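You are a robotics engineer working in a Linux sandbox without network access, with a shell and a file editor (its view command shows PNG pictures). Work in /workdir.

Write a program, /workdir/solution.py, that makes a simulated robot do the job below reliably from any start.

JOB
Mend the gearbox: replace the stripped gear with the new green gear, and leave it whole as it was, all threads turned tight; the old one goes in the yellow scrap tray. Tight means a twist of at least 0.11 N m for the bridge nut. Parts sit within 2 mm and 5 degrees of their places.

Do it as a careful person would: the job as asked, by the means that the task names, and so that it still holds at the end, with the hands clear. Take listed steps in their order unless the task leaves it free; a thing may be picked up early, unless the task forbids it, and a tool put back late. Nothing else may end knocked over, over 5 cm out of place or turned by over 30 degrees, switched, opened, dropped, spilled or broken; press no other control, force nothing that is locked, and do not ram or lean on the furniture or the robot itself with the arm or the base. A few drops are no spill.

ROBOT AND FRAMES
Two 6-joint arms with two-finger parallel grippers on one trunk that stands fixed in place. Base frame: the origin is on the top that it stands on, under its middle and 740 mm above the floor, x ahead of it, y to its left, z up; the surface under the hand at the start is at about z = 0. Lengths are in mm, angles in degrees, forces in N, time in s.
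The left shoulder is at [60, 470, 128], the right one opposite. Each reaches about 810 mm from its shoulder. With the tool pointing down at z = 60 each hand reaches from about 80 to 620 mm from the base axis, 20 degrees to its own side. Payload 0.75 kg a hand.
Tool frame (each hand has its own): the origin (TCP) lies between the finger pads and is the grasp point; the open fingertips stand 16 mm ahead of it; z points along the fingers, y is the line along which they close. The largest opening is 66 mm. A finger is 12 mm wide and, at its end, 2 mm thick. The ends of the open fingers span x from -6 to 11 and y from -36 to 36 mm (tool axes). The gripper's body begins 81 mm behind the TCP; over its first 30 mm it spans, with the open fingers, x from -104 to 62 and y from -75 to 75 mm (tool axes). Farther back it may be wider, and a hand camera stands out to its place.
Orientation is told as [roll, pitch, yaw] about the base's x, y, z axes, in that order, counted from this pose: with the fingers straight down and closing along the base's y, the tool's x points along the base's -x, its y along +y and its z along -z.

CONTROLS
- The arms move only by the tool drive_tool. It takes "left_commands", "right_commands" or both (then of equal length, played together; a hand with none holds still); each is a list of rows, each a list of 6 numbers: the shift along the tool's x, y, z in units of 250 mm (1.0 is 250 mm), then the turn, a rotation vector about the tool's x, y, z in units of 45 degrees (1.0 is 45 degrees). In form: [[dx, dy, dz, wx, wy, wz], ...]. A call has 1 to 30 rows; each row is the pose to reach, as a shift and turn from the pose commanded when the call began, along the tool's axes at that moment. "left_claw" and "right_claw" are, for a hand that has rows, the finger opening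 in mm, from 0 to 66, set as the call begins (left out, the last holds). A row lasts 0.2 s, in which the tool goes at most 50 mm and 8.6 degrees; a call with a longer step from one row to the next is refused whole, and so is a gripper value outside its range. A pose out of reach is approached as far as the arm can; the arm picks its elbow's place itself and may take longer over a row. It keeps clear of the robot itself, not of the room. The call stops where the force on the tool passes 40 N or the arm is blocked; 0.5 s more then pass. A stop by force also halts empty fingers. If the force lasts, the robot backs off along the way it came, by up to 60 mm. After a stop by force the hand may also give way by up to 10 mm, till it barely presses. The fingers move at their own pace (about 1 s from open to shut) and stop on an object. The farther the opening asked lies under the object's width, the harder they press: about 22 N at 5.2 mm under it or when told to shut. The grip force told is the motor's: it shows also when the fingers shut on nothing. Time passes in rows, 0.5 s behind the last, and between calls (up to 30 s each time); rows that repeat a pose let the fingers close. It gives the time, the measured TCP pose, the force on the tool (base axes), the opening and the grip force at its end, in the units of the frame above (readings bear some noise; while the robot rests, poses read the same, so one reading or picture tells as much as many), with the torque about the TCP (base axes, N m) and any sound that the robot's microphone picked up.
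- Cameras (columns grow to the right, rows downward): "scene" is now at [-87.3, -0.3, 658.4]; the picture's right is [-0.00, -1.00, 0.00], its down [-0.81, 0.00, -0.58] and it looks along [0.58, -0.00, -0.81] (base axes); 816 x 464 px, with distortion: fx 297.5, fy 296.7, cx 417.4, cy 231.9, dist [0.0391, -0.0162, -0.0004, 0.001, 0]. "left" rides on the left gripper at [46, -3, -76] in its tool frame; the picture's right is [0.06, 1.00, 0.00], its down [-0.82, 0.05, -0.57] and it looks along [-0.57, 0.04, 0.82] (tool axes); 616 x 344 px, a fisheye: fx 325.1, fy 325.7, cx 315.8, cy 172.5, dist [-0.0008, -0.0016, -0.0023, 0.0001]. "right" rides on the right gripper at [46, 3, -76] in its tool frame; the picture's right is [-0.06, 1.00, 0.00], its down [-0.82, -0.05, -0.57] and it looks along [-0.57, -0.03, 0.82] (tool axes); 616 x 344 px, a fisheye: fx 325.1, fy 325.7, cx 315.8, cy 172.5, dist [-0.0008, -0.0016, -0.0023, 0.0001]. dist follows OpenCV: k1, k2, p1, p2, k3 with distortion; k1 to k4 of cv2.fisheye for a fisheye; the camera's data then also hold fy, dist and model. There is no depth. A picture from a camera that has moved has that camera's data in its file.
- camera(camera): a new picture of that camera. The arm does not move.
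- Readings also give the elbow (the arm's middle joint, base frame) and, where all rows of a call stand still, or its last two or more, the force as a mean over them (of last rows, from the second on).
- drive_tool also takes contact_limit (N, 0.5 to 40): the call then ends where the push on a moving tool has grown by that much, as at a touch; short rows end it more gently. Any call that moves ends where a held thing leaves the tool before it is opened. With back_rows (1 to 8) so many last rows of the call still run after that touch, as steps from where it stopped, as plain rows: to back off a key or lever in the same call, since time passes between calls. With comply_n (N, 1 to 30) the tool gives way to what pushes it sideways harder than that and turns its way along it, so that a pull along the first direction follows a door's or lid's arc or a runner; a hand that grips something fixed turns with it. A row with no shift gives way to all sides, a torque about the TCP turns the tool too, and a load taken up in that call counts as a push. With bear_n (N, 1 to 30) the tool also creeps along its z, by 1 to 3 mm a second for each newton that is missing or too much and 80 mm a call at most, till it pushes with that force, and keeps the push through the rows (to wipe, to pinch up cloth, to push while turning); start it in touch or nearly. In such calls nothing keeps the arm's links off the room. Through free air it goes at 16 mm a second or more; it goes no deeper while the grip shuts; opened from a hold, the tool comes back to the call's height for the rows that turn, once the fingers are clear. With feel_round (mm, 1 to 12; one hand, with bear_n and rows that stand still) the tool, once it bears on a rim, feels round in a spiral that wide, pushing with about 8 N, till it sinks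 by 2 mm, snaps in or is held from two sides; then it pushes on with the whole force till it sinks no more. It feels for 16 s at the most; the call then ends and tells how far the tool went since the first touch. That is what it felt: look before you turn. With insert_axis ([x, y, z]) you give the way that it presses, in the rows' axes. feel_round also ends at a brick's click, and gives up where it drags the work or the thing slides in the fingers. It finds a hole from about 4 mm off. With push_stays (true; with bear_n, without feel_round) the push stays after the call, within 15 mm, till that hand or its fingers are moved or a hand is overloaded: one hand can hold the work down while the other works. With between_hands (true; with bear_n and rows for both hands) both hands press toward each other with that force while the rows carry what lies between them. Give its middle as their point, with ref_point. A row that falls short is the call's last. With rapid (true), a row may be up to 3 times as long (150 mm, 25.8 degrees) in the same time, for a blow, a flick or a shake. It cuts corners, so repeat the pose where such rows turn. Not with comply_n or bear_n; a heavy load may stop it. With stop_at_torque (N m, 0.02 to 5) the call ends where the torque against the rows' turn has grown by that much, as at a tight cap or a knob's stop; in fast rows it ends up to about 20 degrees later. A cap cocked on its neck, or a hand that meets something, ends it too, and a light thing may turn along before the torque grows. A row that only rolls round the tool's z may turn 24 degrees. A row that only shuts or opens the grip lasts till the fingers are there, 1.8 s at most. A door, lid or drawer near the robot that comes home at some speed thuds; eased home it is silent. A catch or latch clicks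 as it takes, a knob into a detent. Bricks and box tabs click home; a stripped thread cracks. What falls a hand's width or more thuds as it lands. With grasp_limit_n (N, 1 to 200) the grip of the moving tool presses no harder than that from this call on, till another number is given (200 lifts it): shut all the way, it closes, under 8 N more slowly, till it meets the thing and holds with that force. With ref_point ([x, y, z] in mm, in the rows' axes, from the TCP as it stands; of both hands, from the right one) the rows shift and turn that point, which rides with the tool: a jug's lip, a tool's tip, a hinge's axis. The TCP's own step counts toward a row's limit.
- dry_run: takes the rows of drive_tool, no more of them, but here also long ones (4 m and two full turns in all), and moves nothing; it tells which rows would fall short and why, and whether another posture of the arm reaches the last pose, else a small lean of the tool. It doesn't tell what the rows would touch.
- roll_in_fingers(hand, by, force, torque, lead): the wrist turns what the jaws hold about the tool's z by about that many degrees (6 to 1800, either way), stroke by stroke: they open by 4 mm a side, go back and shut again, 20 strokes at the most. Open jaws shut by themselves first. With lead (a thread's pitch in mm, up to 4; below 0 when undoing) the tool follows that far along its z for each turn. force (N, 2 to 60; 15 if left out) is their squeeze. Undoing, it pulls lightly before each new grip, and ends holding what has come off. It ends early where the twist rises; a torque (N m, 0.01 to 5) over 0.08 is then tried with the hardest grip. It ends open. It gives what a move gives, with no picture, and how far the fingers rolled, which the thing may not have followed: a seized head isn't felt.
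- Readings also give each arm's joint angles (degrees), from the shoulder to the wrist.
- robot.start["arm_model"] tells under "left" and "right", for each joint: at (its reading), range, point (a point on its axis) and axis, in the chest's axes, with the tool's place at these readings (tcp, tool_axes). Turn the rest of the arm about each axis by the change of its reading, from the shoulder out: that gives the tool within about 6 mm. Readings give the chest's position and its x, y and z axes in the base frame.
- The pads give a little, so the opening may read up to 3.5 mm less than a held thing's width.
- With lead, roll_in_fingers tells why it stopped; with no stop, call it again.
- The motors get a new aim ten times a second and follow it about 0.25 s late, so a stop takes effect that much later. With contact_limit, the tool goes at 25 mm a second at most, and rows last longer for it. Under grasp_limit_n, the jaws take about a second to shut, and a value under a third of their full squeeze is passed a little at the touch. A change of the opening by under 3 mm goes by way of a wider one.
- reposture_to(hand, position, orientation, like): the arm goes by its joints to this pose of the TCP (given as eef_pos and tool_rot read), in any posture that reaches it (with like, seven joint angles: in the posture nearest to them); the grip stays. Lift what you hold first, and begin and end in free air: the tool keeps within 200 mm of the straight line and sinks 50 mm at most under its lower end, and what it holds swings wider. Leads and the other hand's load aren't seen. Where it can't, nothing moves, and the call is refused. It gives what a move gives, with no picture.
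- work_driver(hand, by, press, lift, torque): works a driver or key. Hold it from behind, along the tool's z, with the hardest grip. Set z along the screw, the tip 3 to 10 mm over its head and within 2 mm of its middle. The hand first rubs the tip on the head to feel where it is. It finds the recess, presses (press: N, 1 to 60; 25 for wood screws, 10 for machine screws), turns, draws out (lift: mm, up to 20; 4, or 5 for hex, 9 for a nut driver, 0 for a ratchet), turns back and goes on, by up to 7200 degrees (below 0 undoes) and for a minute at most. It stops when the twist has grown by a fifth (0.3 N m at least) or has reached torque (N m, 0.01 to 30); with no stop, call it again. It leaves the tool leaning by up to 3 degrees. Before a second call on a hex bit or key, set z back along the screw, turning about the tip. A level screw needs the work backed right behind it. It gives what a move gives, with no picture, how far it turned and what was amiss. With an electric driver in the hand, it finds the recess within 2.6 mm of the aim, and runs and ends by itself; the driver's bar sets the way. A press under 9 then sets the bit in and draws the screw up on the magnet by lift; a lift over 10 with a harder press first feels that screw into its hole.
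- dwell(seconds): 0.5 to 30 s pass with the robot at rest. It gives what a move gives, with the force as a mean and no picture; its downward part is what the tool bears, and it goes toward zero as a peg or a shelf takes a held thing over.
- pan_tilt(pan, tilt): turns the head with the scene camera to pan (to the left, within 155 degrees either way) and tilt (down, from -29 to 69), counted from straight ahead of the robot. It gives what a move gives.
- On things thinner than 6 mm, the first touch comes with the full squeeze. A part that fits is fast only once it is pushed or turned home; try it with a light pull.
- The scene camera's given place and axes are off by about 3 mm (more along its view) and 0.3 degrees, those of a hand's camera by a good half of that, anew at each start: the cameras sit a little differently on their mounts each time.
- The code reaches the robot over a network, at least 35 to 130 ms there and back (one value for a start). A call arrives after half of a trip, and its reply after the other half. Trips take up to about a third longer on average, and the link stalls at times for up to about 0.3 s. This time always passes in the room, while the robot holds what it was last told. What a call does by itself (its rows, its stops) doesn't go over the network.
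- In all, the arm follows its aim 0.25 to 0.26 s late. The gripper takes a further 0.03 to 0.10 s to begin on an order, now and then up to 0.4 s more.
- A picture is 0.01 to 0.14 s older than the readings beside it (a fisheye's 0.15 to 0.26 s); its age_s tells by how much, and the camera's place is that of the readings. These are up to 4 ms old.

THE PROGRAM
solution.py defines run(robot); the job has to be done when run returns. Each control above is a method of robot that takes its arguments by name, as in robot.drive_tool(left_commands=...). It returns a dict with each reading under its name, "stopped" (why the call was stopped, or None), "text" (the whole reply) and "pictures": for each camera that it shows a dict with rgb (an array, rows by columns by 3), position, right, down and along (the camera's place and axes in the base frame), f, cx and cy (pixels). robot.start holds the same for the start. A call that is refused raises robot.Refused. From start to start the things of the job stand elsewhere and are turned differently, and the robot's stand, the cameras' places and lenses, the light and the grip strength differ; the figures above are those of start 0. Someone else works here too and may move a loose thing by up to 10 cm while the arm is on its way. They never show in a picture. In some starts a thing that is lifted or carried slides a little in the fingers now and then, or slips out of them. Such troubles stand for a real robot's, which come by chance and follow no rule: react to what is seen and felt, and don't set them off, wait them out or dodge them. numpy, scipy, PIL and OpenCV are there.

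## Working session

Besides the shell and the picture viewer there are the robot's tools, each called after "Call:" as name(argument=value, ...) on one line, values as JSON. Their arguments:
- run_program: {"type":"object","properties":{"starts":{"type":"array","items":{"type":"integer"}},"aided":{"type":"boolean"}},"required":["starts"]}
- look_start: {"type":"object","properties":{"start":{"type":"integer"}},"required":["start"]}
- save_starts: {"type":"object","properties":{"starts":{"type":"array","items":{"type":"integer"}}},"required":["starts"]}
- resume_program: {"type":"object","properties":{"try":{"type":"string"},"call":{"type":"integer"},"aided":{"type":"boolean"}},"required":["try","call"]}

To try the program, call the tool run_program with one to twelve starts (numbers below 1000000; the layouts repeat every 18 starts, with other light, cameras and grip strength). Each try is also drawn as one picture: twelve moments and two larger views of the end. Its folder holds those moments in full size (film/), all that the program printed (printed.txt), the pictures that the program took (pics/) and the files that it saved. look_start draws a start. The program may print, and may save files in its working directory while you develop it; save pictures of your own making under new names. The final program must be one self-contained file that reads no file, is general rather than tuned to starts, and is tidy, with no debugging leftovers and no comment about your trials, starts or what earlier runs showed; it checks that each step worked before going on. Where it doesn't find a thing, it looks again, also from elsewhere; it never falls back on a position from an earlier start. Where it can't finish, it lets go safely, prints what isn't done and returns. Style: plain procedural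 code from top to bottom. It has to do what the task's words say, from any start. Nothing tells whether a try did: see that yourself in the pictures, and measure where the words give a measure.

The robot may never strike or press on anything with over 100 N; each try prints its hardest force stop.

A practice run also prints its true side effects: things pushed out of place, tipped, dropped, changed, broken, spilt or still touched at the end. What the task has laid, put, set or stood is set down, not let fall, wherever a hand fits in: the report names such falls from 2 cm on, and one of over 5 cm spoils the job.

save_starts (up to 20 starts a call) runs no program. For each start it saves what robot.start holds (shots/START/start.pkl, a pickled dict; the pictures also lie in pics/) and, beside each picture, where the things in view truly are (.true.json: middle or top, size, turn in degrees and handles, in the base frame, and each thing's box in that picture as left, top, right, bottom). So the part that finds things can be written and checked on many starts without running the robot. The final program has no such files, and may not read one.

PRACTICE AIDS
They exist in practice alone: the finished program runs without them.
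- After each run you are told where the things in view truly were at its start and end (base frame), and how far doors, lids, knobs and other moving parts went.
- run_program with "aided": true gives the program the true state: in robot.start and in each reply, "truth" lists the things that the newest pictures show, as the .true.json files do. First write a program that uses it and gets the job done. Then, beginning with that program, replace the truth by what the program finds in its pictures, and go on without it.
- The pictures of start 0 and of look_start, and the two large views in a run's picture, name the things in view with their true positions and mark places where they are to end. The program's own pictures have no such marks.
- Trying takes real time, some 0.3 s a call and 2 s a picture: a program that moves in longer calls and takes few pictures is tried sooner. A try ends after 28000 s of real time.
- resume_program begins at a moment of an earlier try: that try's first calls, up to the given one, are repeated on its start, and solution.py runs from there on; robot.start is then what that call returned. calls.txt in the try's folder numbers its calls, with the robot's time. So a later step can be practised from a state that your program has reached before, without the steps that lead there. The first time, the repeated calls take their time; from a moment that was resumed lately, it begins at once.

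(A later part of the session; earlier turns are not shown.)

Call:
run_program(starts=[238,239,240,241,242,243,244,245,246,247,248,249], aided=true)

```text
start 238: the program ran to its end; ended at 870 s after 621 calls; force stops 0; side effects: none; picture: runs/055_start238/film.png
truly, at the start (base frame, mm): blue gear middle [350.0, -13.0, 62.0], turned -90.0 degrees; green gear middle [299.0, -324.0, 30.0], turned -90.0 degrees; white gear middle [350.0, -81.0, 77.0], turned -90.0 degrees; bearing bridge middle [350.0, -40.0, 88.0], turned -90.0 degrees; bridge nut middle [350.0, 50.0, 91.0], turned -90.0 degrees; bridge nut middle [350.0, -130.0, 91.0], turned -90.0 degrees; output pulley middle [350.0, -81.0, 99.0], turned -90.0 degrees; stripped gear middle [350.0, -47.0, 66.0], turned -90.0 degrees; yellow scrap tray top [435.0, 175.0, 22.0], turned -90.0 degrees; motor pinion middle [350.0, 22.0, 59.0], turned to 0.0 degrees (shut 0.0, open 360.0); gearbox frame middle [350.0, -40.0, 56.0], turned -90.0 degrees; yellow scrap tray middle [435.0, 175.0, 29.0], turned -90.0 degrees; cream project board middle [365.0, -40.0, 16.0], turned -90.0 degrees; gearbox leaflet middle [635.0, -40.0, 133.0], turned -90.0 degrees
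truly, at the end (base frame, mm): blue gear middle [350.0, -13.0, 62.0], turned -90.0 degrees; green gear middle [350.0, -47.0, 66.0], turned -90.0 degrees; white gear middle [350.0, -81.0, 77.0], turned -33.0 degrees; bearing bridge middle [350.0, -40.0, 88.0], turned -90.0 degrees; bridge nut middle [350.0, 50.0, 91.0], turned 39.0 degrees; bridge nut middle [350.0, -130.0, 91.0], turned 50.0 degrees; output pulley middle [350.0, -81.0, 99.0], turned -33.0 degrees; stripped gear middle [435.0, 174.0, 34.0], turned -151.0 degrees; yellow scrap tray top [435.0, 175.0, 22.0], turned -90.0 degrees; yellow scrap tray middle [435.0, 175.0, 29.0], turned -90.0 degrees; motor pinion middle [350.0, 22.0, 59.0], turned to -0.0 degrees (shut 0.0, open 360.0); gearbox frame middle [350.0, -40.0, 56.0], turned -90.0 degrees; cream project board middle [365.0, -40.0, 16.0], turned -90.0 degrees
truly, parts that move: motor pinion turns from 0 (shut) to 360 (open) degrees: 0 at the start, 0 to 0 on the way, -0 at the end
time 870 calls 621

start 239: the program ran to its end; ended at 906 s after 645 calls; force stops 0; side effects: none; picture: runs/055_start239/film.png
truly, at the start (base frame, mm): blue gear middle [250.0, -13.0, 62.0], turned -90.0 degrees; green gear middle [304.0, -261.0, 30.0], turned 135.0 degrees; white gear middle [250.0, -82.0, 77.0], turned -90.0 degrees; bearing bridge middle [250.0, -40.0, 88.0], turned -90.0 degrees; bridge nut middle [250.0, 50.0, 91.0], turned -90.0 degrees; bridge nut middle [250.0, -130.0, 91.0], turned -90.0 degrees; output pulley middle [250.0, -82.0, 99.0], turned -90.0 degrees; stripped gear middle [250.0, -47.0, 66.0], turned -90.0 degrees; yellow scrap tray top [335.0, 175.0, 22.0], turned -90.0 degrees; motor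 pinion middle [250.0, 22.0, 59.0], turned to 0.0 degrees (shut 0.0, open 360.0); yellow scrap tray middle [335.0, 175.0, 29.0], turned -90.0 degrees; gearbox frame middle [250.0, -40.0, 56.0], turned -90.0 degrees; cream project board middle [265.0, -40.0, 16.0], turned -90.0 degrees; gearbox leaflet middle [542.0, -57.0, 133.0], turned -91.0 degrees
truly, at the end (base frame, mm): blue gear middle [250.0, -13.0, 62.0], turned -90.0 degrees; green gear middle [250.0, -47.0, 66.0], turned 133.0 degrees; white gear middle [250.0, -81.0, 77.0], turned 29.0 degrees; bearing bridge middle [250.0, -39.0, 88.0], turned -90.0 degrees; bridge nut middle [250.0, 50.0, 91.0], turned 34.0 degrees; bridge nut middle [250.0, -130.0, 91.0], turned 50.0 degrees; output pulley middle [250.0, -81.0, 99.0], turned 29.0 degrees; stripped gear middle [336.0, 175.0, 34.0], turned -149.0 degrees; yellow scrap tray top [335.0, 175.0, 22.0], turned -90.0 degrees; yellow scrap tray middle [335.0, 175.0, 29.0], turned -90.0 degrees; motor pinion middle [250.0, 22.0, 59.0], turned to -0.0 degrees (shut 0.0, open 360.0); gearbox frame middle [250.0, -40.0, 56.0], turned -90.0 degrees; cream project board middle [265.0, -40.0, 16.0], turned -90.0 degrees; gearbox leaflet middle [542.0, -57.0, 133.0], turned -91.0 degrees
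truly, parts that move: motor pinion turns from 0 (shut) to 360 (open) degrees: 0 at the start, 0 to 0 on the way, -0 at the end
time 906 calls 645

start 240: the program ran to its end; ended at 936 s after 667 calls; force stops 0; side effects: none; picture: runs/055_start240/film.png
truly, at the start (base frame, mm): blue gear middle [350.0, -13.0, 62.0], turned -90.0 degrees; green gear middle [249.0, -15.0, 30.0], turned 3.0 degrees; white gear middle [350.0, -82.0, 77.0], turned -90.0 degrees; bearing bridge middle [350.0, -40.0, 88.0], turned -90.0 degrees; bridge nut middle [350.0, 50.0, 91.0], turned -90.0 degrees; bridge nut middle [350.0, -130.0, 91.0], turned -90.0 degrees; output pulley middle [350.0, -82.0, 99.0], turned -90.0 degrees; stripped gear middle [350.0, -47.0, 66.0], turned -90.0 degrees; yellow scrap tray top [435.0, 175.0, 22.0], turned -90.0 degrees; motor pinion middle [350.0, 22.0, 59.0], turned to -0.0 degrees (shut 0.0, open 360.0); gearbox frame middle [350.0, -40.0, 56.0], turned -90.0 degrees; yellow scrap tray middle [435.0, 175.0, 29.0], turned -90.0 degrees; cream project board middle [365.0, -40.0, 16.0], turned -90.0 degrees; gearbox leaflet middle [640.0, -50.0, 133.0], turned -90.0 degrees
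truly, at the end (base frame, mm): blue gear middle [350.0, -13.0, 62.0], turned -91.0 degrees; green gear middle [350.0, -47.0, 66.0], turned 2.0 degrees; white gear middle [350.0, -81.0, 77.0], turned -86.0 degrees; bearing bridge middle [350.0, -40.0, 88.0], turned -90.0 degrees; bridge nut middle [350.0, 50.0, 91.0], turned 39.0 degrees; bridge nut middle [350.0, -130.0, 91.0], turned 33.0 degrees; output pulley middle [350.0, -81.0, 99.0], turned -86.0 degrees; stripped gear middle [436.0, 173.0, 34.0], turned -149.0 degrees; yellow scrap tray top [435.0, 175.0, 22.0], turned -90.0 degrees; yellow scrap tray middle [435.0, 175.0, 29.0], turned -90.0 degrees; gearbox frame middle [350.0, -40.0, 56.0], turned -90.0 degrees; motor pinion middle [350.0, 22.0, 59.0], turned to -0.0 degrees (shut 0.0, open 360.0); cream project board middle [365.0, -40.0, 16.0], turned -90.0 degrees
truly, parts that move: motor pinion turns from 0 (shut) to 360 (open) degrees: -0 at the start, -0 to -0 on the way, -0 at the end
time 936 calls 667

start 241: the program ran to its end; ended at 943 s after 704 calls; force stops 0; side effects: none; picture: runs/055_start241/film.png
truly, at the start (base frame, mm): blue gear middle [350.0, 37.0, 62.0], turned -90.0 degrees; green gear middle [386.0, -231.0, 30.0], turned -22.0 degrees; white gear middle [350.0, -31.0, 77.0], turned -90.0 degrees; bearing bridge middle [350.0, 10.0, 88.0], turned -90.0 degrees; bridge nut middle [350.0, 100.0, 91.0], turned -90.0 degrees; bridge nut middle [350.0, -80.0, 91.0], turned -90.0 degrees; output pulley middle [350.0, -31.0, 99.0], turned -90.0 degrees; stripped gear middle [350.0, 3.0, 66.0], turned -90.0 degrees; yellow scrap tray top [435.0, 225.0, 22.0], turned -90.0 degrees; gearbox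 frame middle [350.0, 10.0, 56.0], turned -90.0 degrees; motor pinion middle [350.0, 72.0, 59.0], turned to 0.0 degrees (shut 0.0, open 360.0); cream project board middle [365.0, 10.0, 16.0], turned -90.0 degrees; yellow scrap tray middle [435.0, 225.0, 29.0], turned -90.0 degrees; gearbox leaflet middle [635.0, 10.0, 133.0], turned -90.0 degrees
truly, at the end (base frame, mm): blue gear middle [350.0, 37.0, 62.0], turned -90.0 degrees; green gear middle [350.0, 3.0, 66.0], turned -16.0 degrees; white gear middle [350.0, -32.0, 77.0], turned -78.0 degrees; bearing bridge middle [350.0, 10.0, 88.0], turned -90.0 degrees; bridge nut middle [350.0, 100.0, 91.0], turned 23.0 degrees; bridge nut middle [349.0, -80.0, 91.0], turned 37.0 degrees; output pulley middle [350.0, -32.0, 99.0], turned -78.0 degrees; stripped gear middle [436.0, 222.0, 34.0], turned -136.0 degrees; yellow scrap tray top [435.0, 225.0, 22.0], turned -90.0 degrees; yellow scrap tray middle [435.0, 225.0, 29.0], turned -90.0 degrees; motor pinion middle [350.0, 71.0, 59.0], turned to -0.0 degrees (shut 0.0, open 360.0); gearbox frame middle [350.0, 10.0, 56.0], turned -90.0 degrees; cream project board middle [365.0, 10.0, 16.0], turned -90.0 degrees; yellow duster middle [134.0, -721.0, 23.0], its own corners [[194.0, -819.0, 13.0], [105.0, -807.0, 20.0], [12.0, -637.0, 21.0], [243.0, -643.0, 29.0]], 37% lying open
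truly, parts that move: motor pinion turns from 0 (shut) to 360 (open) degrees: 0 at the start, 0 to 0 on the way, -0 at the end
time 943 calls 704

start 242: the program ran to its end; ended at 848 s after 594 calls; force stops 0; side effects: none; picture: runs/055_start242/film.png
truly, at the start (base frame, mm): blue gear middle [300.0, 37.0, 62.0], turned -90.0 degrees; green gear middle [162.0, -185.0, 30.0], turned -125.0 degrees; white gear middle [300.0, -32.0, 77.0], turned -90.0 degrees; bearing bridge middle [300.0, 10.0, 88.0], turned -90.0 degrees; bridge nut middle [300.0, 100.0, 91.0], turned -90.0 degrees; bridge nut middle [300.0, -80.0, 91.0], turned -90.0 degrees; output pulley middle [300.0, -32.0, 99.0], turned -90.0 degrees; stripped gear middle [300.0, 3.0, 66.0], turned -90.0 degrees; yellow scrap tray top [297.0, 191.0, 22.0], turned 78.0 degrees; motor pinion middle [300.0, 72.0, 59.0], turned to 0.0 degrees (shut 0.0, open 360.0); gearbox frame middle [300.0, 10.0, 56.0], turned -90.0 degrees; yellow scrap tray middle [297.0, 191.0, 29.0], turned 78.0 degrees; cream project board middle [315.0, 10.0, 16.0], turned -90.0 degrees; gearbox leaflet middle [585.0, 10.0, 133.0], turned -90.0 degrees
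truly, at the end (base frame, mm): blue gear middle [300.0, 37.0, 62.0], turned -90.0 degrees; green gear middle [300.0, 3.0, 66.0], turned -120.0 degrees; white gear middle [300.0, -31.0, 77.0], turned -81.0 degrees; bearing bridge middle [300.0, 10.0, 88.0], turned -90.0 degrees; bridge nut middle [300.0, 100.0, 91.0], turned 37.0 degrees; bridge nut middle [300.0, -80.0, 91.0], turned 41.0 degrees; output pulley middle [300.0, -31.0, 99.0], turned -81.0 degrees; stripped gear middle [297.0, 188.0, 34.0], turned -135.0 degrees; yellow scrap tray top [297.0, 191.0, 22.0], turned 78.0 degrees; yellow scrap tray middle [297.0, 191.0, 29.0], turned 78.0 degrees; motor pinion middle [300.0, 72.0, 59.0], turned to 0.0 degrees (shut 0.0, open 360.0); gearbox frame middle [300.0, 10.0, 56.0], turned -90.0 degrees; cream project board middle [315.0, 10.0, 16.0], turned -90.0 degrees
truly, parts that move: motor pinion turns from 0 (shut) to 360 (open) degrees: 0 at the start, 0 to 0 on the way, 0 at the end
time 848 calls 594

start 243: the program ran to its end; ended at 2096 s after 1328 calls; force stops 0; side effects: none; picture: runs/055_start243/film.png
truly, at the start (base frame, mm): blue gear middle [350.0, -13.0, 62.0], turned -90.0 degrees; green gear middle [392.0, -199.0, 30.0], turned -172.0 degrees; white gear middle [350.0, -81.0, 77.0], turned -90.0 degrees; bearing bridge middle [350.0, -40.0, 88.0], turned -90.0 degrees; bridge nut middle [350.0, 50.0, 91.0], turned -90.0 degrees; bridge nut middle [350.0, -130.0, 91.0], turned -90.0 degrees; output pulley middle [350.0, -81.0, 99.0], turned -90.0 degrees; stripped gear middle [350.0, -47.0, 66.0], turned -90.0 degrees; yellow scrap tray top [435.0, 175.0, 22.0], turned -90.0 degrees; gearbox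 frame middle [350.0, -40.0, 56.0], turned -90.0 degrees; motor pinion middle [350.0, 22.0, 59.0], turned to 0.0 degrees (shut 0.0, open 360.0); yellow scrap tray middle [435.0, 175.0, 29.0], turned -90.0 degrees; cream project board middle [365.0, -40.0, 16.0], turned -90.0 degrees; gearbox leaflet middle [644.0, -21.0, 133.0], turned -90.0 degrees
truly, at the end (base frame, mm): blue gear middle [350.0, -12.0, 62.0], turned -94.0 degrees; green gear middle [350.0, -46.0, 66.0], turned -176.0 degrees; white gear middle [349.0, -80.0, 77.0], turned -71.0 degrees; bearing bridge middle [350.0, -38.0, 88.0], turned -90.0 degrees; bridge nut middle [349.0, 51.0, 91.0], turned 41.0 degrees; bridge nut middle [350.0, -129.0, 91.0], turned 38.0 degrees; output pulley middle [349.0, -80.0, 99.0], turned -71.0 degrees; stripped gear middle [261.0, -1.0, 30.0], turned -104.0 degrees; yellow scrap tray top [435.0, 176.0, 22.0], turned -90.0 degrees; yellow scrap tray middle [435.0, 176.0, 29.0], turned -90.0 degrees; gearbox frame middle [350.0, -39.0, 56.0], turned -90.0 degrees; motor pinion middle [349.0, 23.0, 59.0], turned to 6.4 degrees (shut 0.0, open 360.0); cream project board middle [365.0, -39.0, 16.0], turned -90.0 degrees
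truly, parts that move: motor pinion turns from 0 (shut) to 360 (open) degrees: 0 at the start, 0 to 6.4 on the way, 6.4 at the end
Setback: the left nut slipped out of the fingers
Setback: the right nut slipped out of the fingers
Setback: the left nut slipped out of the fingers
Setback: the left nut does not get tight
Setback: the fingers did not get hold of the left nut
Setback: the left nut does not get tight
Setback: the left nut does not get tight
Setback: the left nut does not get tight
Setback: something is in the way of the left hand
Not done: screw the left nut tight, put the old gear in the tray
time 2096 calls 1328

start 244: the program ran to its end; ended at 884 s after 628 calls; force stops 0; side effects: none; picture: runs/055_start244/film.png
truly, at the start (base frame, mm): blue gear middle [350.0, -13.0, 62.0], turned -90.0 degrees; green gear middle [333.0, -321.0, 30.0], turned 171.0 degrees; white gear middle [350.0, -82.0, 77.0], turned -90.0 degrees; bearing bridge middle [350.0, -40.0, 88.0], turned -90.0 degrees; bridge nut middle [350.0, 50.0, 91.0], turned -90.0 degrees; bridge nut middle [350.0, -130.0, 91.0], turned -90.0 degrees; output pulley middle [350.0, -82.0, 99.0], turned -90.0 degrees; stripped gear middle [350.0, -47.0, 66.0], turned -90.0 degrees; yellow scrap tray top [435.0, 175.0, 22.0], turned -90.0 degrees; motor pinion middle [350.0, 22.0, 59.0], turned to 0.0 degrees (shut 0.0, open 360.0); gearbox frame middle [350.0, -40.0, 56.0], turned -90.0 degrees; yellow scrap tray middle [435.0, 175.0, 29.0], turned -90.0 degrees; cream project board middle [365.0, -40.0, 16.0], turned -90.0 degrees; gearbox leaflet middle [635.0, -40.0, 133.0], turned -90.0 degrees
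truly, at the end (base frame, mm): blue gear middle [350.0, -12.0, 62.0], turned -90.0 degrees; green gear middle [350.0, -47.0, 66.0], turned 165.0 degrees; white gear middle [350.0, -81.0, 77.0], turned -90.0 degrees; bearing bridge middle [350.0, -39.0, 88.0], turned -90.0 degrees; bridge nut middle [350.0, 50.0, 91.0], turned 36.0 degrees; bridge nut middle [350.0, -130.0, 91.0], turned 72.0 degrees; output pulley middle [350.0, -81.0, 99.0], turned -90.0 degrees; stripped gear middle [431.0, 173.0, 34.0], turned -136.0 degrees; yellow scrap tray top [435.0, 175.0, 22.0], turned -90.0 degrees; yellow scrap tray middle [435.0, 175.0, 29.0], turned -90.0 degrees; gearbox frame middle [350.0, -40.0, 56.0], turned -90.0 degrees; motor pinion middle [350.0, 22.0, 59.0], turned to 0.0 degrees (shut 0.0, open 360.0); cream project board middle [365.0, -40.0, 16.0], turned -90.0 degrees
truly, parts that move: motor pinion turns from 0 (shut) to 360 (open) degrees: 0 at the start, 0 to 0 on the way, 0 at the end
Setback: the left nut slipped out of the fingers
time 884 calls 628

start 245: the program ran to its end; ended at 870 s after 603 calls; force stops 0; side effects: none; picture: runs/055_start245/film.png
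truly, at the start (base frame, mm): blue gear middle [300.0, -63.0, 62.0], turned -90.0 degrees; green gear middle [359.0, -295.0, 30.0], turned 25.0 degrees; white gear middle [300.0, -132.0, 77.0], turned -90.0 degrees; bearing bridge middle [300.0, -90.0, 88.0], turned -90.0 degrees; bridge nut middle [300.0, 0.0, 91.0], turned -90.0 degrees; bridge nut middle [300.0, -180.0, 91.0], turned -90.0 degrees; output pulley middle [300.0, -132.0, 99.0], turned -90.0 degrees; stripped gear middle [300.0, -97.0, 66.0], turned -90.0 degrees; yellow scrap tray top [385.0, 125.0, 22.0], turned -90.0 degrees; motor pinion middle [300.0, -28.0, 59.0], turned to 0.0 degrees (shut 0.0, open 360.0); yellow scrap tray middle [385.0, 125.0, 29.0], turned -90.0 degrees; gearbox frame middle [300.0, -90.0, 56.0], turned -90.0 degrees; cream project board middle [315.0, -90.0, 16.0], turned -90.0 degrees; gearbox leaflet middle [585.0, -90.0, 133.0], turned -90.0 degrees
truly, at the end (base frame, mm): blue gear middle [300.0, -63.0, 62.0], turned -91.0 degrees; green gear middle [300.0, -97.0, 66.0], turned 104.0 degrees; white gear middle [300.0, -131.0, 77.0], turned -95.0 degrees; bearing bridge middle [300.0, -90.0, 88.0], turned -90.0 degrees; bridge nut middle [300.0, 0.0, 91.0], turned 36.0 degrees; bridge nut middle [300.0, -180.0, 91.0], turned 58.0 degrees; output pulley middle [300.0, -131.0, 99.0], turned -95.0 degrees; stripped gear middle [385.0, 122.0, 34.0], turned -165.0 degrees; yellow scrap tray top [385.0, 125.0, 22.0], turned -90.0 degrees; gearbox frame middle [300.0, -90.0, 56.0], turned -90.0 degrees; yellow scrap tray middle [385.0, 125.0, 29.0], turned -90.0 degrees; cream project board middle [315.0, -90.0, 16.0], turned -90.0 degrees; motor pinion middle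 [300.0, -28.0, 59.0], turned to -0.0 degrees (shut 0.0, open 360.0); gearbox leaflet middle [585.0, -90.0, 133.0], turned -90.0 degrees
truly, parts that move: motor pinion turns from 0 (shut) to 360 (open) degrees: 0 at the start, 0 to 0 on the way, -0 at the end
time 870 calls 603

start 246: the program ran to its end; ended at 887 s after 611 calls; force stops 0; side effects: none; picture: runs/055_start246/film.png
truly, at the start (base frame, mm): blue gear middle [350.0, 37.0, 62.0], turned -90.0 degrees; green gear middle [250.0, 108.0, 30.0], turned -26.0 degrees; white gear middle [350.0, -31.0, 77.0], turned -90.0 degrees; bearing bridge middle [350.0, 10.0, 88.0], turned -90.0 degrees; bridge nut middle [350.0, 100.0, 91.0], turned -90.0 degrees; bridge nut middle [350.0, -80.0, 91.0], turned -90.0 degrees; output pulley middle [350.0, -31.0, 99.0], turned -90.0 degrees; stripped gear middle [350.0, 3.0, 66.0], turned -90.0 degrees; yellow scrap tray top [435.0, 225.0, 22.0], turned -90.0 degrees; gearbox frame middle [350.0, 10.0, 56.0], turned -90.0 degrees; yellow scrap tray middle [435.0, 225.0, 29.0], turned -90.0 degrees; motor pinion middle [350.0, 72.0, 59.0], turned to -0.0 degrees (shut 0.0, open 360.0); cream project board middle [365.0, 10.0, 16.0], turned -90.0 degrees; gearbox leaflet middle [635.0, 10.0, 133.0], turned -90.0 degrees
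truly, at the end (base frame, mm): blue gear middle [350.0, 38.0, 62.0], turned -90.0 degrees; green gear middle [350.0, 3.0, 66.0], turned 15.0 degrees; white gear middle [349.0, -31.0, 77.0], turned -46.0 degrees; bearing bridge middle [350.0, 11.0, 88.0], turned -90.0 degrees; bridge nut middle [350.0, 101.0, 91.0], turned 32.0 degrees; bridge nut middle [350.0, -79.0, 91.0], turned 42.0 degrees; output pulley middle [349.0, -31.0, 99.0], turned -46.0 degrees; stripped gear middle [435.0, 224.0, 34.0], turned -104.0 degrees; yellow scrap tray top [435.0, 225.0, 22.0], turned -90.0 degrees; yellow scrap tray middle [435.0, 225.0, 29.0], turned -90.0 degrees; motor pinion middle [350.0, 72.0, 59.0], turned to -0.0 degrees (shut 0.0, open 360.0); gearbox frame middle [350.0, 11.0, 56.0], turned -90.0 degrees; cream project board middle [365.0, 10.0, 16.0], turned -90.0 degrees; yellow duster middle [134.0, -721.0, 23.0], its own corners [[194.0, -819.0, 13.0], [105.0, -807.0, 20.0], [12.0, -637.0, 21.0], [243.0, -643.0, 29.0]], 37% lying open
truly, parts that move: motor pinion turns from 0 (shut) to 360 (open) degrees: -0 at the start, -0 to -0 on the way, -0 at the end
time 887 calls 611

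start 247: the program ran to its end; ended at 1066 s after 761 calls; force stops 0; side effects: none; picture: runs/055_start247/film.png
truly, at the start (base frame, mm): blue gear middle [250.0, 37.0, 62.0], turned -90.0 degrees; green gear middle [162.0, -163.0, 30.0], turned -29.0 degrees; white gear middle [250.0, -32.0, 77.0], turned -90.0 degrees; bearing bridge middle [250.0, 10.0, 88.0], turned -90.0 degrees; bridge nut middle [250.0, 100.0, 91.0], turned -90.0 degrees; bridge nut middle [250.0, -80.0, 91.0], turned -90.0 degrees; output pulley middle [250.0, -32.0, 99.0], turned -90.0 degrees; stripped gear middle [250.0, 3.0, 66.0], turned -90.0 degrees; yellow scrap tray top [244.0, 198.0, 22.0], turned -158.0 degrees; motor pinion middle [250.0, 72.0, 59.0], turned to 0.0 degrees (shut 0.0, open 360.0); yellow scrap tray middle [244.0, 198.0, 29.0], turned -158.0 degrees; gearbox frame middle [250.0, 10.0, 56.0], turned -90.0 degrees; cream project board middle [265.0, 10.0, 16.0], turned -90.0 degrees; gearbox leaflet middle [537.0, 26.0, 133.0], turned -89.0 degrees
truly, at the end (base frame, mm): blue gear middle [250.0, 37.0, 62.0], turned -90.0 degrees; green gear middle [250.0, 3.0, 66.0], turned -46.0 degrees; white gear middle [250.0, -32.0, 77.0], turned -92.0 degrees; bearing bridge middle [250.0, 10.0, 88.0], turned -90.0 degrees; bridge nut middle [250.0, 100.0, 91.0], turned -18.0 degrees; bridge nut middle [250.0, -80.0, 91.0], turned 80.0 degrees; output pulley middle [250.0, -32.0, 99.0], turned -92.0 degrees; stripped gear middle [243.0, 196.0, 34.0], turned -135.0 degrees; yellow scrap tray top [244.0, 198.0, 22.0], turned -158.0 degrees; yellow scrap tray middle [244.0, 198.0, 29.0], turned -158.0 degrees; motor pinion middle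 [250.0, 71.0, 59.0], turned to -0.0 degrees (shut 0.0, open 360.0); gearbox frame middle [250.0, 10.0, 56.0], turned -90.0 degrees; cream project board middle [265.0, 10.0, 16.0], turned -90.0 degrees; gearbox leaflet middle [537.0, 26.0, 133.0], turned -89.0 degrees
truly, parts that move: motor pinion turns from 0 (shut) to 360 (open) degrees: 0 at the start, 0 to 0 on the way, -0 at the end
Setback: the left nut is beside its stud
Setback: the left nut meets something where it is to lie
time 1066 calls 761

start 248: the program ran to its end; ended at 893 s after 644 calls; force stops 0; side effects: none; picture: runs/055_start248/film.png
truly, at the start (base frame, mm): blue gear middle [300.0, -63.0, 62.0], turned -90.0 degrees; green gear middle [390.0, -192.0, 30.0], turned -91.0 degrees; white gear middle [300.0, -131.0, 77.0], turned -90.0 degrees; bearing bridge middle [300.0, -90.0, 88.0], turned -90.0 degrees; bridge nut middle [300.0, 0.0, 91.0], turned -90.0 degrees; bridge nut middle [300.0, -180.0, 91.0], turned -90.0 degrees; output pulley middle [300.0, -131.0, 99.0], turned -90.0 degrees; stripped gear middle [300.0, -97.0, 66.0], turned -90.0 degrees; yellow scrap tray top [385.0, 125.0, 22.0], turned -90.0 degrees; yellow scrap tray middle [385.0, 125.0, 29.0], turned -90.0 degrees; motor pinion middle [300.0, -28.0, 59.0], turned to 0.0 degrees (shut 0.0, open 360.0); gearbox frame middle [300.0, -90.0, 56.0], turned -90.0 degrees; cream project board middle [315.0, -90.0, 16.0], turned -90.0 degrees; gearbox leaflet middle [588.0, -107.0, 133.0], turned -90.0 degrees
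truly, at the end (base frame, mm): blue gear middle [300.0, -63.0, 62.0], turned -90.0 degrees; green gear middle [300.0, -97.0, 66.0], turned -103.0 degrees; white gear middle [300.0, -132.0, 77.0], turned -87.0 degrees; bearing bridge middle [300.0, -90.0, 88.0], turned -90.0 degrees; bridge nut middle [300.0, 0.0, 91.0], turned 39.0 degrees; bridge nut middle [300.0, -180.0, 91.0], turned 86.0 degrees; output pulley middle [300.0, -132.0, 99.0], turned -87.0 degrees; stripped gear middle [386.0, 120.0, 34.0], turned -17.0 degrees; yellow scrap tray top [385.0, 125.0, 22.0], turned -90.0 degrees; gearbox frame middle [300.0, -90.0, 56.0], turned -90.0 degrees; yellow scrap tray middle [385.0, 125.0, 29.0], turned -90.0 degrees; cream project board middle [315.0, -90.0, 16.0], turned -90.0 degrees; motor pinion middle [300.0, -29.0, 59.0], turned to 0.0 degrees (shut 0.0, open 360.0); gearbox leaflet middle [588.0, -107.0, 133.0], turned -90.0 degrees
truly, parts that move: motor pinion turns from 0 (shut) to 360 (open) degrees: 0 at the start, 0 to 0 on the way, 0 at the end
time 893 calls 644

start 249: the program ran to its end; ended at 991 s after 663 calls; force stops 0; side effects: none; picture: runs/055_start249/film.png
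truly, at the start (base frame, mm): blue gear middle [350.0, -13.0, 62.0], turned -90.0 degrees; green gear middle [436.0, 34.0, 30.0], turned -169.0 degrees; white gear middle [350.0, -82.0, 77.0], turned -90.0 degrees; bearing bridge middle [350.0, -40.0, 88.0], turned -90.0 degrees; bridge nut middle [350.0, 50.0, 91.0], turned -90.0 degrees; bridge nut middle [350.0, -130.0, 91.0], turned -90.0 degrees; output pulley middle [350.0, -82.0, 99.0], turned -90.0 degrees; stripped gear middle [350.0, -47.0, 66.0], turned -90.0 degrees; yellow scrap tray top [393.0, 137.0, 22.0], turned -86.0 degrees; motor pinion middle [350.0, 22.0, 59.0], turned to -0.0 degrees (shut 0.0, open 360.0); yellow scrap tray middle [393.0, 137.0, 29.0], turned -86.0 degrees; gearbox frame middle [350.0, -40.0, 56.0], turned -90.0 degrees; cream project board middle [365.0, -40.0, 16.0], turned -90.0 degrees; gearbox leaflet middle [640.0, -53.0, 133.0], turned -89.0 degrees
truly, at the end (base frame, mm): blue gear middle [350.0, -12.0, 62.0], turned -90.0 degrees; green gear middle [350.0, -47.0, 66.0], turned -76.0 degrees; white gear middle [350.0, -81.0, 77.0], turned -84.0 degrees; bearing bridge middle [350.0, -40.0, 88.0], turned -91.0 degrees; bridge nut middle [350.0, 50.0, 91.0], turned -6.0 degrees; bridge nut middle [349.0, -130.0, 91.0], turned 37.0 degrees; output pulley middle [350.0, -81.0, 99.0], turned -84.0 degrees; stripped gear middle [394.0, 134.0, 34.0], turned -150.0 degrees; yellow scrap tray top [393.0, 137.0, 22.0], turned -86.0 degrees; yellow scrap tray middle [393.0, 137.0, 29.0], turned -86.0 degrees; gearbox frame middle [350.0, -40.0, 56.0], turned -90.0 degrees; motor pinion middle [350.0, 22.0, 59.0], turned to -0.0 degrees (shut 0.0, open 360.0); cream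 project board middle [365.0, -40.0, 16.0], turned -90.0 degrees
truly, parts that move: motor pinion turns from 0 (shut) to 360 (open) degrees: -0 at the start, -0 to -0 on the way, -0 at the end
time 991 calls 663
```

```bash
cd /workdir; d=runs/055_start243; grep -nE "STEP|SETBACK" $d/trace.txt | cut -c1-100 | sed -n 1,40p; awk '/STEP 8/{f=1} f' $d/trace.txt | grep -E "stroke|REPLY|spin|SETBACK|TRUE|fingers left 0" | sed -E 's/TRUE.*(bridge nut \[-?[0-9], [89][0-9][^;]*).*/TRUE \1/' | grep -vE "TRUE (blue|green|white|gearbox|bearing|bridge nut \[-?[0-9]+, -)" | sed -E 's/tilt\[[^]]*\]//; s/; the commanded.*//' | cut -c1-130 | head -120
```

```text
2:   1    1s  STEP 0 find_things
7:   4    7s  STEP 1 take_off left nut
96: 121  187s  SETBACK the left nut slipped out of the fingers
97: 121  187s  STEP 1 take_off left nut
130: 163  239s  STEP 2 take_off right nut
221: 274  408s  STEP 3 take_off bridge
249: 298  445s  STEP 4 take_off old gear
278: 325  477s  STEP 5 fit_gear new gear
319: 362  525s  STEP 6 fit_bridge bridge
402: 450  615s  STEP 7 screw_on right nut
413: 468  638s  SETBACK the right nut slipped out of the fingers
414: 468  638s  STEP 7 screw_on right nut
533: 591  825s  STEP 8 screw_on left nut
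565: 621  864s  SETBACK the left nut slipped out of the fingers
566: 621  864s  STEP 8 screw_on left nut
700: 778 1115s  SETBACK the left nut does not get tight
701: 778 1115s  STEP 8 screw_on left nut
742: 832 1206s  SETBACK the fingers did not get hold of the left nut
743: 832 1206s  STEP 8 screw_on left nut
828: 959 1436s  SETBACK the left nut does not get tight
829: 959 1436s  STEP 8 screw_on left nut
914:1081 1659s  SETBACK the left nut does not get tight
915:1081 1659s  STEP 8 screw_on left nut
999:1218 1899s  SETBACK the left nut does not get tight
1000:1218 1899s  STEP 8 screw_on left nut
1069:1320 2080s  SETBACK something is in the way of the left hand
 603  840s   TRUE bridge nut [-106, 101, 24] y65 t0
 607  844s    fingers left 0.0 -> [-106.3  100.4   39.5]  yaw -90.8 F[ 0.4 -1.  -0.2] Mz 0.04 w 17.7
 609  846s   TRUE bridge nut [-105, 103, 44] y65 t1
 612  852s    TRUE bridge nut [-104, 102, 46] y65 t0; bridge nut [0, -89, 91] y36 t0
 616  856s    TRUE bridge nut [-103, 101, 48] y65 t0
 621  864s  SETBACK the left nut slipped out of the fingers
 630  878s   TRUE bridge nut [-129, 134, 24] y17 t180
 641  889s    fingers left 0.0 -> [-130.   133.4   35.6]  yaw -90.9 F[ 1.1 -1.4  1.2] Mz 0.03 w 17.7
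 643  891s   TRUE bridge nut [-128, 136, 46] y18 t179
 646  897s    TRUE bridge nut [-127, 134, 48] y18 t180
 650  901s    TRUE bridge nut [-127, 134, 49] y18 t180; bridge nut [0, -89, 91] y36 t0
 656  909s    TRUE bridge nut [2, 89, 118] y21 t178
 659  912s   TRUE bridge nut [2, 90, 109] y21 t178
 666  920s   TRUE bridge nut [1, 91, 94] y20 t178
 670  924s   TRUE bridge nut [1, 91, 91] y20 t180
 676  932s   fingers left 0.0 -> [ -1.4  89.  111.5]  yaw 93.9 F[-0.2 -1.4  0.3] Mz -0.02 w 17.7
 677  936s  stroke left left nut -1.0 20.0 -> [ -1.3  89.3 110.3]  yaw 154.2 F[-0.5  0.1  0.7] Mz 0.06 w 17.7
 685  947s   fingers left 0.0 -> [ -1.7  89.  111. ]  yaw 93.6 F[ 2.3 -4.2  1.6] Mz -0.02 w 17.7
 686  951s  stroke left left nut -1.0 20.0 -> [ -1.3  89.  110.8]  yaw 154.2 F[ 2.4 -1.7  0.2] Mz 0.07 w 17.7
 693  960s   fingers left 0.0 -> [ -1.3  89.7 108.8]  yaw 94.0 F[-1.   1.1 -0.6] Mz 0.00 w 18.7
 694  964s  stroke left left nut -1.0 20.0 -> [ -2.2  89.  108.8]  yaw 154.6 F[ 2.2 -2.3 -0.3] Mz 0.10 w 18.7
 701  974s   fingers left 0.0 -> [ -1.6  88.5 110.5]  yaw 93.9 F[-0.8 -0.3 -0.7] Mz 0.01 w 17.7
 702  978s  stroke left left nut -1.0 20.0 -> [ -1.9  88.6 110.4]  yaw 154.5 F[-2.3  2.  -0.4] Mz 0.05 w 17.7
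 709  988s   fingers left 0.0 -> [ -1.8  88.5 108.7]  yaw 93.2 F[ 1.6 -2.7 -0.2] Mz 0.03 w 18.9
 710  991s  stroke left left nut -1.0 20.0 -> [ -2.1  88.3 108.6]  yaw 153.9 F[-0.3 -0.9  1.5] Mz 0.08 w 18.9
 717 1001s   fingers left 0.0 -> [ -1.8  88.1 107.8]  yaw 94.0 F[ 3.4 -3.4  5.1] Mz 0.00 w 17.7
 718 1005s  stroke left left nut -1.0 20.0 -> [ -1.2  88.9 107.9]  yaw 154.5 F[ 1.6 -1.8  0.8] Mz 0.00 w 17.7
 725 1014s   fingers left 0.0 -> [ -1.8  88.6 105.7]  yaw 93.6 F[ 0.9 -1.7  0.7] Mz -0.04 w 18.9
 726 1021s  stroke left left nut -1.0 10.5 -> [ -2.   89.  105.6]  yaw 154.0 F[-1.2  1.8  0. ] Mz 0.04 w 18.9
 734 1032s   fingers left 0.0 -> [ -1.3  88.9 107.9]  yaw 94.5 F[-0.1 -0.5 -0.4] Mz 0.02 w 17.7
 735 1038s  stroke left left nut -1.0 10.5 -> [ -1.7  88.1 107.6]  yaw 155.0 F[-0.4 -0.3  0.6] Mz 0.03 w 17.7
 745 1051s   fingers left 0.0 -> [ -2.   88.3 105.9]  yaw 93.9 F[ 1.5 -4.   4.3] Mz -0.03 w 19.0
 746 1058s  stroke left left nut -1.0 10.5 -> [ -1.8  88.6 106. ]  yaw 154.4 F[ 1.  -2.8  1.7] Mz 0.05 w 19.0
 756 1070s   fingers left 0.0 -> [ -2.3  91.5 105.3]  yaw 94.7 F[ 0.  -1.3 -0.5] Mz -0.01 w 18.7
 757 1077s  stroke left left nut -1.0 10.5 -> [ -5.3  89.5 105.4]  yaw 154.9 F[ 1.4 -3.7  2.1] Mz 0.06 w 17.9
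 764 1087s   fingers left 0.0 -> [ -1.7  89.3 106.3]  yaw 94.0 F[0.6 0.2 0.3] Mz 0.01 w 19.0
 765 1093s  stroke left left nut -1.0 10.5 -> [ -2.   88.9 106.9]  yaw 154.2 F[-0.2 -0.4  0.1] Mz 0.04 w 19.0
 776 1107s   fingers left 0.0 -> [ -1.4  89.6 106.5]  yaw 94.2 F[-0.2  0.5 -0.3] Mz -0.03 w 17.7
 777 1114s  stroke left left nut -1.0 10.5 -> [ -2.4  89.3 106.6]  yaw 154.6 F[-1.9  1.5 -0.6] Mz 0.07 w 17.7
 778 1115s  SETBACK the left nut does not get tight
 782 1121s     TRUE bridge nut [1, 91, 91] y87 t180
 794 1135s   fingers left 0.0 -> [ -1.2  89.3 104.7]  yaw 94.3 F[-1.1  0.1  0.8] Mz -0.02 w 19.0
 795 1142s  stroke left left nut -1.0 10.5 -> [ -2.5  87.9 104.9]  yaw 154.7 F[-2.7  1.4  0.2] Mz 0.08 w 19.0
 802 1152s   fingers left 0.0 -> [ -1.4  90.1 107.1]  yaw 95.1 F[ 0.   0.4 -0.3] Mz -0.06 w 18.5
 803 1158s  stroke left left nut -1.0 10.5 -> [ -3.   88.7 107.7]  yaw 155.2 F[-1.1 -1.  -0.3] Mz 0.05 w 17.9
 809 1167s   fingers left 0.0 -> [ -1.3  88.7 106.8]  yaw 94.4 F[ 0.2 -0.7  0.7] Mz 0.01 w 18.9
 810 1173s  stroke left left nut -1.0 10.5 -> [ -2.8  88.3 106.9]  yaw 154.9 F[-2.5  0.9  0.2] Mz 0.05 w 18.9
 819 1185s   fingers left 0.0 -> [ -1.9  89.9 105.9]  yaw 94.0 F[-0.8  1.4 -0.6] Mz -0.04 w 17.9
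 820 1192s  stroke left left nut -1.0 10.5 -> [ -3.7  88.1 105.5]  yaw 154.3 F[ 0.1 -2.6  2.1] Mz 0.07 w 17.9
 831 1205s   fingers left 0.0 -> [ -1.3  89.1 111.2]  yaw 94.9 F[ 0.7 -1.8  3.7] Mz 0.04 w 10.4
 832 1206s  SETBACK the fingers did not get hold of the left nut
 837 1216s     TRUE bridge nut [0, 91, 91] y-14 t180
 852 1233s   fingers left 0.0 -> [ -0.5  89.2 106.3]  yaw 94.9 F[ 2.  -1.9  1.5] Mz -0.03 w 17.9
 853 1239s  stroke left left nut -1.0 10.5 -> [ -2.6  87.9 106.2]  yaw 155.2 F[ 0.2 -1.3 -0.3] Mz 0.04 w 17.9
 860 1249s   fingers left 0.0 -> [ -0.5  89.7 106.6]  yaw 94.6 F[-2.1  1.6  0.1] Mz -0.02 w 19.0
 861 1256s  stroke left left nut -1.0 10.5 -> [ -2.6  88.2 107.1]  yaw 154.9 F[-1.1  0.   0.3] Mz 0.05 w 19.0
 867 1264s   fingers left 0.0 -> [ -0.4  89.  106.5]  yaw 94.2 F[ 1.  -2.8  0.3] Mz -0.05 w 17.9
 868 1271s  stroke left left nut -1.0 10.5 -> [ -1.7  87.8 106.3]  yaw 154.5 F[-1.3  0.6  0. ] Mz 0.07 w 17.9
 878 1284s   fingers left 0.0 -> [ -0.9  89.1 106.6]  yaw 94.7 F[-0.8  1.6  0.6] Mz 0.07 w 19.0
 879 1290s  stroke left left nut -1.0 10.5 -> [ -1.4  88.  107.1]  yaw 154.9 F[ 0.1 -1.2 -0.3] Mz 0.07 w 19.0
 887 1301s   fingers left 0.0 -> [ -0.8  89.2 105.7]  yaw 94.3 F[-0.4  1.4  0.4] Mz 0.01 w 17.7
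 888 1307s  stroke left left nut -1.0 10.5 -> [ -1.7  88.3 105.7]  yaw 154.7 F[ 1.1 -1.7  0.6] Mz 0.07 w 17.7
 896 1318s   fingers left 0.0 -> [ -0.4  89.4 107.8]  yaw 94.5 F[ 0.8 -1.3  0.2] Mz -0.01 w 18.5
 897 1325s  stroke left left nut -1.0 10.5 -> [ -1.8  88.8 108.5]  yaw 154.7 F[-2.6  2.8 -0.1] Mz 0.03 w 17.7
 903 1333s   fingers left 0.0 -> [ -1.   90.5 106.1]  yaw 93.9 F[-1.6  1.7  0. ] Mz 0.05 w 18.7
 904 1340s  stroke left left nut -1.0 10.5 -> [ -2.1  88.5 107. ]  yaw 154.0 F[-2.6  2.5  0.1] Mz 0.05 w 17.9
 916 1355s   fingers left 0.0 -> [ -0.9  90.5 105.6]  yaw 93.4 F[-0.8  1.5  0.6] Mz 0.01 w 18.9
 917 1361s  stroke left left nut -1.0 10.5 -> [ -1.7  88.8 106.1]  yaw 153.6 F[-0.6 -0.4  0.2] Mz 0.03 w 17.7
 928 1375s   fingers left 0.0 -> [ -1.   91.7 104.3]  yaw 94.4 F[-0.3  1.1  0. ] Mz 0.02 w 17.9
 929 1382s  stroke left left nut -1.0 10.5 -> [ -3.9  88.7 106.5]  yaw 154.4 F[-3.5  2.8  0.6] Mz 0.05 w 17.9
 937 1392s   fingers left 0.0 -> [ -0.2  89.5 106.3]  yaw 94.1 F[ 0.8 -3.9  4.3] Mz 0.03 w 18.9
 938 1399s  stroke left left nut -1.0 10.5 -> [ -2.6  88.4 106.2]  yaw 154.3 F[-0.3 -0.8  0.5] Mz 0.06 w 18.9
 945 1408s   fingers left 0.0 -> [ -1.5  88.8 106.9]  yaw 94.0 F[-2.7  2.6  0.1] Mz 0.00 w 17.7
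 946 1415s  stroke left left nut -1.0 10.5 -> [ -0.9  88.6 106.7]  yaw 154.7 F[ 0.6 -2.  -0.3] Mz 0.04 w 17.7
 957 1429s   fingers left 0.0 -> [ -0.5  89.3 105.8]  yaw 94.4 F[ 0.  -0.6  0.3] Mz 0.02 w 18.9
 958 1435s  stroke left left nut -1.0 10.5 -> [ -3.   88.3 105.8]  yaw 154.7 F[ 2.3 -1.6  1.1] Mz 0.03 w 18.9
 959 1436s  SETBACK the left nut does not get tight
 963 1443s     TRUE bridge nut [0, 90, 91] y-32 t180
 979 1461s   fingers left 0.0 -> [ -0.7  89.3 104.6]  yaw 94.2 F[ 1.5 -0.7 -0.2] Mz -0.01 w 17.9
 980 1468s  stroke left left nut -1.0 10.5 -> [ -1.8  88.3 104.6]  yaw 154.6 F[ 1.2 -2.5  0.3] Mz 0.06 w 17.9
 990 1480s   fingers left 0.0 -> [ -0.1  89.1 104.9]  yaw 94.5 F[ 0.9 -1.9  0.3] Mz 0.01 w 19.0
 991 1487s  stroke left left nut -1.0 10.5 -> [ -1.1  87.9 106. ]  yaw 154.7 F[ 1.9 -0.4  0.7] Mz 0.03 w 19.0
1000 1498s   fingers left 0.0 -> [ -0.8  89.5 106.5]  yaw 95.1 F[ 3.5 -4.2  2. ] Mz 0.02 w 17.9
1001 1505s  stroke left left nut -1.0 10.5 -> [ -2.1  89.  106.6]  yaw 155.1 F[-1.5  1.8  0.1] Mz 0.03 w 17.9
1009 1516s   fingers left 0.0 -> [ -0.8  89.9 106.7]  yaw 94.1 F[ 1.1  0.  -0.3] Mz -0.04 w 18.9
1010 1522s  stroke left left nut -1.0 10.5 -> [ -2.1  88.6 107.3]  yaw 154.4 F[-0.1  0.1  1.4] Mz 0.03 w 18.9
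1019 1534s   fingers left 0.0 -> [ -0.4  89.8 104.6]  yaw 95.1 F[ 0.1 -1.1  0.6] Mz 0.02 w 18.5
1020 1541s  stroke left left nut -1.0 10.5 -> [ -2.   88.8 105.1]  yaw 155.1 F[ 0.4 -1.6  0. ] Mz 0.05 w 17.9
1025 1548s   fingers left 0.0 -> [ -0.1  90.9 107.1]  yaw 94.1 F[ 1.3 -0.8  0.9] Mz -0.06 w 18.5
1026 1555s  stroke left left nut -1.0 10.5 -> [ -2.4  88.8 108.2]  yaw 154.3 F[-0.4 -0.1 -0.1] Mz 0.06 w 17.9
1036 1568s   fingers left 0.0 -> [ -0.2  89.4 107.3]  yaw 93.7 F[ 0.4 -0.8  0.2] Mz -0.02 w 19.0
1037 1574s  stroke left left nut -1.0 10.5 -> [ -1.8  88.8 107.6]  yaw 153.9 F[ 1.2 -1.8  0.9] Mz 0.06 w 19.0
1044 1584s   fingers left 0.0 -> [ -1.5  90.7 104.9]  yaw 94.3 F[-1.4  1.7  0.4] Mz 0.05 w 17.9
1045 1590s  stroke left left nut -1.0 10.5 -> [ -2.6  89.1 105.1]  yaw 154.4 F[ 1.7 -1.6  0.8] Mz 0.06 w 17.9
1052 1600s   fingers left 0.0 -> [ -0.7  89.7 107.3]  yaw 94.3 F[ 0.3 -0.6 -0.2] Mz 0.01 w 18.9
1053 1606s  stroke left left nut -1.0 10.5 -> [ -1.7  88.9 107.4]  yaw 154.5 F[-0.4 -0.7 -0.1] Mz 0.06 w 18.9
1060 1616s   fingers left 0.0 -> [ -0.4  89.  107. ]  yaw 94.3 F[ 1.7 -1.9  0.6] Mz -0.02 w 18.7
1061 1623s  stroke left left nut -1.0 10.5 -> [ -0.9  88.8 107.2]  yaw 154.9 F[-0.7  0.6  0. ] Mz 0.04 w 17.9
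1069 1633s   fingers left 0.0 -> [ -0.8  90.1 106.3]  yaw 94.6 F[ 1.  -1.  -0.6] Mz 0.00 w 18.9
1070 1640s  stroke left left nut -1.0 10.5 -> [ -2.   89.  106.4]  yaw 154.9 F[ 1.3 -3.6  1. ] Mz 0.06 w 17.7
1079 1652s   fingers left 0.0 -> [ -1.2  90.4 105.4]  yaw 94.3 F[ 1.1 -0.8  0.2] Mz -0.01 w 18.9
1080 1658s  stroke left left nut -1.0 10.5 -> [ -1.4  89.1 106.5]  yaw 154.5 F[ 0.6 -0.9  0. ] Mz 0.04 w 17.7
1081 1659s  SETBACK the left nut does not get tight
1085 1666s     TRUE bridge nut [0, 91, 91] y-4 t180
1102 1685s   fingers left 0.0 -> [ -0.5  89.5 105.5]  yaw 94.4 F[ 0.7 -0.6  0.3] Mz 0.03 w 18.9
1103 1691s  stroke left left nut -1.0 10.5 -> [ -2.2  88.2 105.6]  yaw 154.3 F[ 0.8 -3.2  0.7] Mz 0.05 w 17.9
1112 1703s   fingers left 0.0 -> [ -1.3  89.  106.7]  yaw 94.6 F[-1.7  0.8  0.5] Mz -0.02 w 18.9
1113 1710s  stroke left left nut -1.0 10.5 -> [ -1.5  87.8 107.1]  yaw 155.0 F[ 3.1 -3.6  1.2] Mz 0.02 w 17.7
1122 1722s   fingers left 0.0 -> [ -0.4  90.  104.9]  yaw 94.8 F[ 1.1 -1.6 -0.7] Mz 0.02 w 18.5
1123 1728s  stroke left left nut -1.0 10.5 -> [ -2.5  88.3 106. ]  yaw 154.7 F[-2.6  1.2 -0.5] Mz 0.08 w 17.9
1134 1742s   fingers left 0.0 -> [ -0.3  90.4 105.6]  yaw 94.8 F[-1.9  0.9  0. ] Mz 0.00 w 18.5
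1135 1749s  stroke left left nut -1.0 10.5 -> [ -3.3  88.5 105.7]  yaw 154.6 F[-0.1 -1.9 -0.6] Mz 0.07 w 17.9
1146 1763s   fingers left 0.0 -> [ -0.2  89.3 104.7]  yaw 95.2 F[ 2.5 -4.1  1.5] Mz 0.02 w 18.9
1147 1769s  stroke left left nut -1.0 10.5 -> [ -2.   88.2 106.2]  yaw 155.4 F[-1.6  0.5 -1.3] Mz 0.08 w 17.7
1157 1782s   fingers left 0.0 -> [ -0.3  89.1 105.8]  yaw 94.3 F[ 0.1  0.4 -0.1] Mz 0.00 w 18.5
1158 1789s  stroke left left nut -1.0 10.5 -> [ -2.   87.4 107.9]  yaw 154.6 F[-1.4  0.  -0.5] Mz 0.04 w 17.9
1168 1801s   fingers left 0.0 -> [ -0.6  89.4 106.3]  yaw 95.0 F[ 2.8 -4.8  4.9] Mz 0.00 w 19.0
1169 1808s  stroke left left nut -1.0 10.5 -> [ -3.3  87.8 106.4]  yaw 155.2 F[ 1.8 -1.5  2.2] Mz 0.06 w 19.0
1177 1819s   fingers left 0.0 -> [ -0.8  89.1 105.2]  yaw 94.1 F[ 2.7 -4.7  1.4] Mz -0.08 w 17.9
1178 1825s  stroke left left nut -1.0 10.5 -> [ -3.3  87.7 105.4]  yaw 154.6 F[-0.4 -0.1  0.2] Mz 0.09 w 17.9
```

```bash
cd /workdir && d=runs/055_start243; sed -n 550,600p $d/trace.txt | grep -E "locate|inspect|search|pick|travel" | cut -c1-170; cat dev/show.py | head -40; ls $d/pics | awk -F_ '$1>=598 && $1<=660' | grep png | tr '\n' ' '
```

```text
 609  846s   inspect left -> 1.00/29 1.00/29 0.00/0 1.00/29 off [ 0.2 -1.1 -0.1 -1.3  0.1  0.1]
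 611  852s   travel right 42.0 -> [   1.1 -114.9  134.4] tilt[  0.1 -50.1] yaw 90.0 F[0.1 0.  2.1] Mz 0.02 w 41.7
 621  864s  > search left left nut
 626  874s    travel right -> [ -96.1 -289.1  204.6] tilt[-0.6 -0.5] yaw -0.5 F[3.9 0.  1.7] Mz 0.04 w 53.6
 629  878s   travel left 66.0 -> [-147.5  196.5  168.8] tilt[-0.3  0.5] yaw -66.4 F[ 2.  -4.5  0.3] Mz -0.03 w 66.0
 630  878s   locate left left nut 25.0 -> True 0.15/8 0.78/43 0.00/0 0.51/23 [-134.1  137.4   17.6][0.  0.  0.1]
 630  878s  > pick left left nut
 632  882s   travel left 34.0 -> [-134.4  136.3   85.4] tilt[-0.3  0.2] yaw -90.0 F[-0.2 -0.6  1.6] Mz 0.05 w 34.0
 633  882s   locate left left nut 35.0 -> True 0.72/36 [-131.   135.5   17.4][  0.    0.1 179.6]
 636  884s   locate left left nut 15.0 -> True 0.96/55 [-129.8  134.1   16.1][ -0.2   0.1 178.7]
 639  887s   locate left left nut 8.0 -> True 0.89/50 [-129.6  133.4   15.1][ -0.2   0.1 179.3]
 643  891s   inspect left -> 1.00/30 1.00/30 0.00/0 1.00/30 off [ 0.1 -1.  -0.7 -1.1 -0.  -0.3]
 645  897s   travel right 42.0 -> [  -1.1 -118.   133.5] tilt[  0.  -49.7] yaw 89.3 F[0.9 0.3 1.8] Mz 0.03 w 41.7
"""show.py run call [call...] [-c cols] : overlays of the tracks on those pictures"""
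import sys,glob,pickle
from PIL import Image
for f in ('src/a_base','src/b_shapes','src/c_vision','dev/ov'): exec(open('/workdir/%s.py'%f).read())
def load(run):
    d=glob.glob('/workdir/runs/%s*'%run)[0]; return d,pickle.load(open(d+'/tracks.pkl','rb'))
def pic(d,t):
    cams=[int(l.split()[0]) for l in open(d+'/calls.txt') if 'camera' in l]
    fs=sorted((x for x in glob.glob(d+'/pics/*.png')),key=lambda x:int(x.split('/')[-1].split('_')[0]))
    f=fs[cams.index(t['call'])-len(cams)] if t['call'] else d+'/pics/000_scene.png'
    c=dict(t['c']); c['rgb']=np.array(Image.open(f).convert('RGB')); h,w=c['rgb'].shape[:2]
    c['hidden']=np.unpackbits(t['hidden'])[:h*w].reshape(h,w)>0; develop(c,t['gain']); return c
if __name__=='__main__':
    import argparse
    a=argparse.ArgumentParser(); a.add_argument('run'); a.add_argument('calls',type=int,nargs='+'); a.add_argument('-c',type=int,default=3); a.add_argument('-s',type=float,default=1.5); a.add_argument('-w',type=int,default=340); a=a.parse_args()
    d,T=load(a.run); ims=[]
    for n in a.calls:
        ts=[t for t in T if t['call']==n]; c=pic(d,ts[0]); last={}
        for t in ts: last[(len(t['shape']),t['shape'][0].colour)]=t
        m=overlay(c,[(t['shape'],t['result'][0],t['others']) for t in last.values()],a.s)
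        k=max(0,int((m.shape[1]-a.w*a.s)/2)); m=np.ascontiguousarray(m[:,k:m.shape[1]-k]); cv2.putText(m,'%d '%n+' '.join('%.2f/%d'%t['result'][1:] for t in last.values()),(4,14),0,.5,(0,255,255)); ims.append(m)
    sheet(ims,min(a.c,len(ims)))
654_left.png 657_left.png 660_left.png 
```

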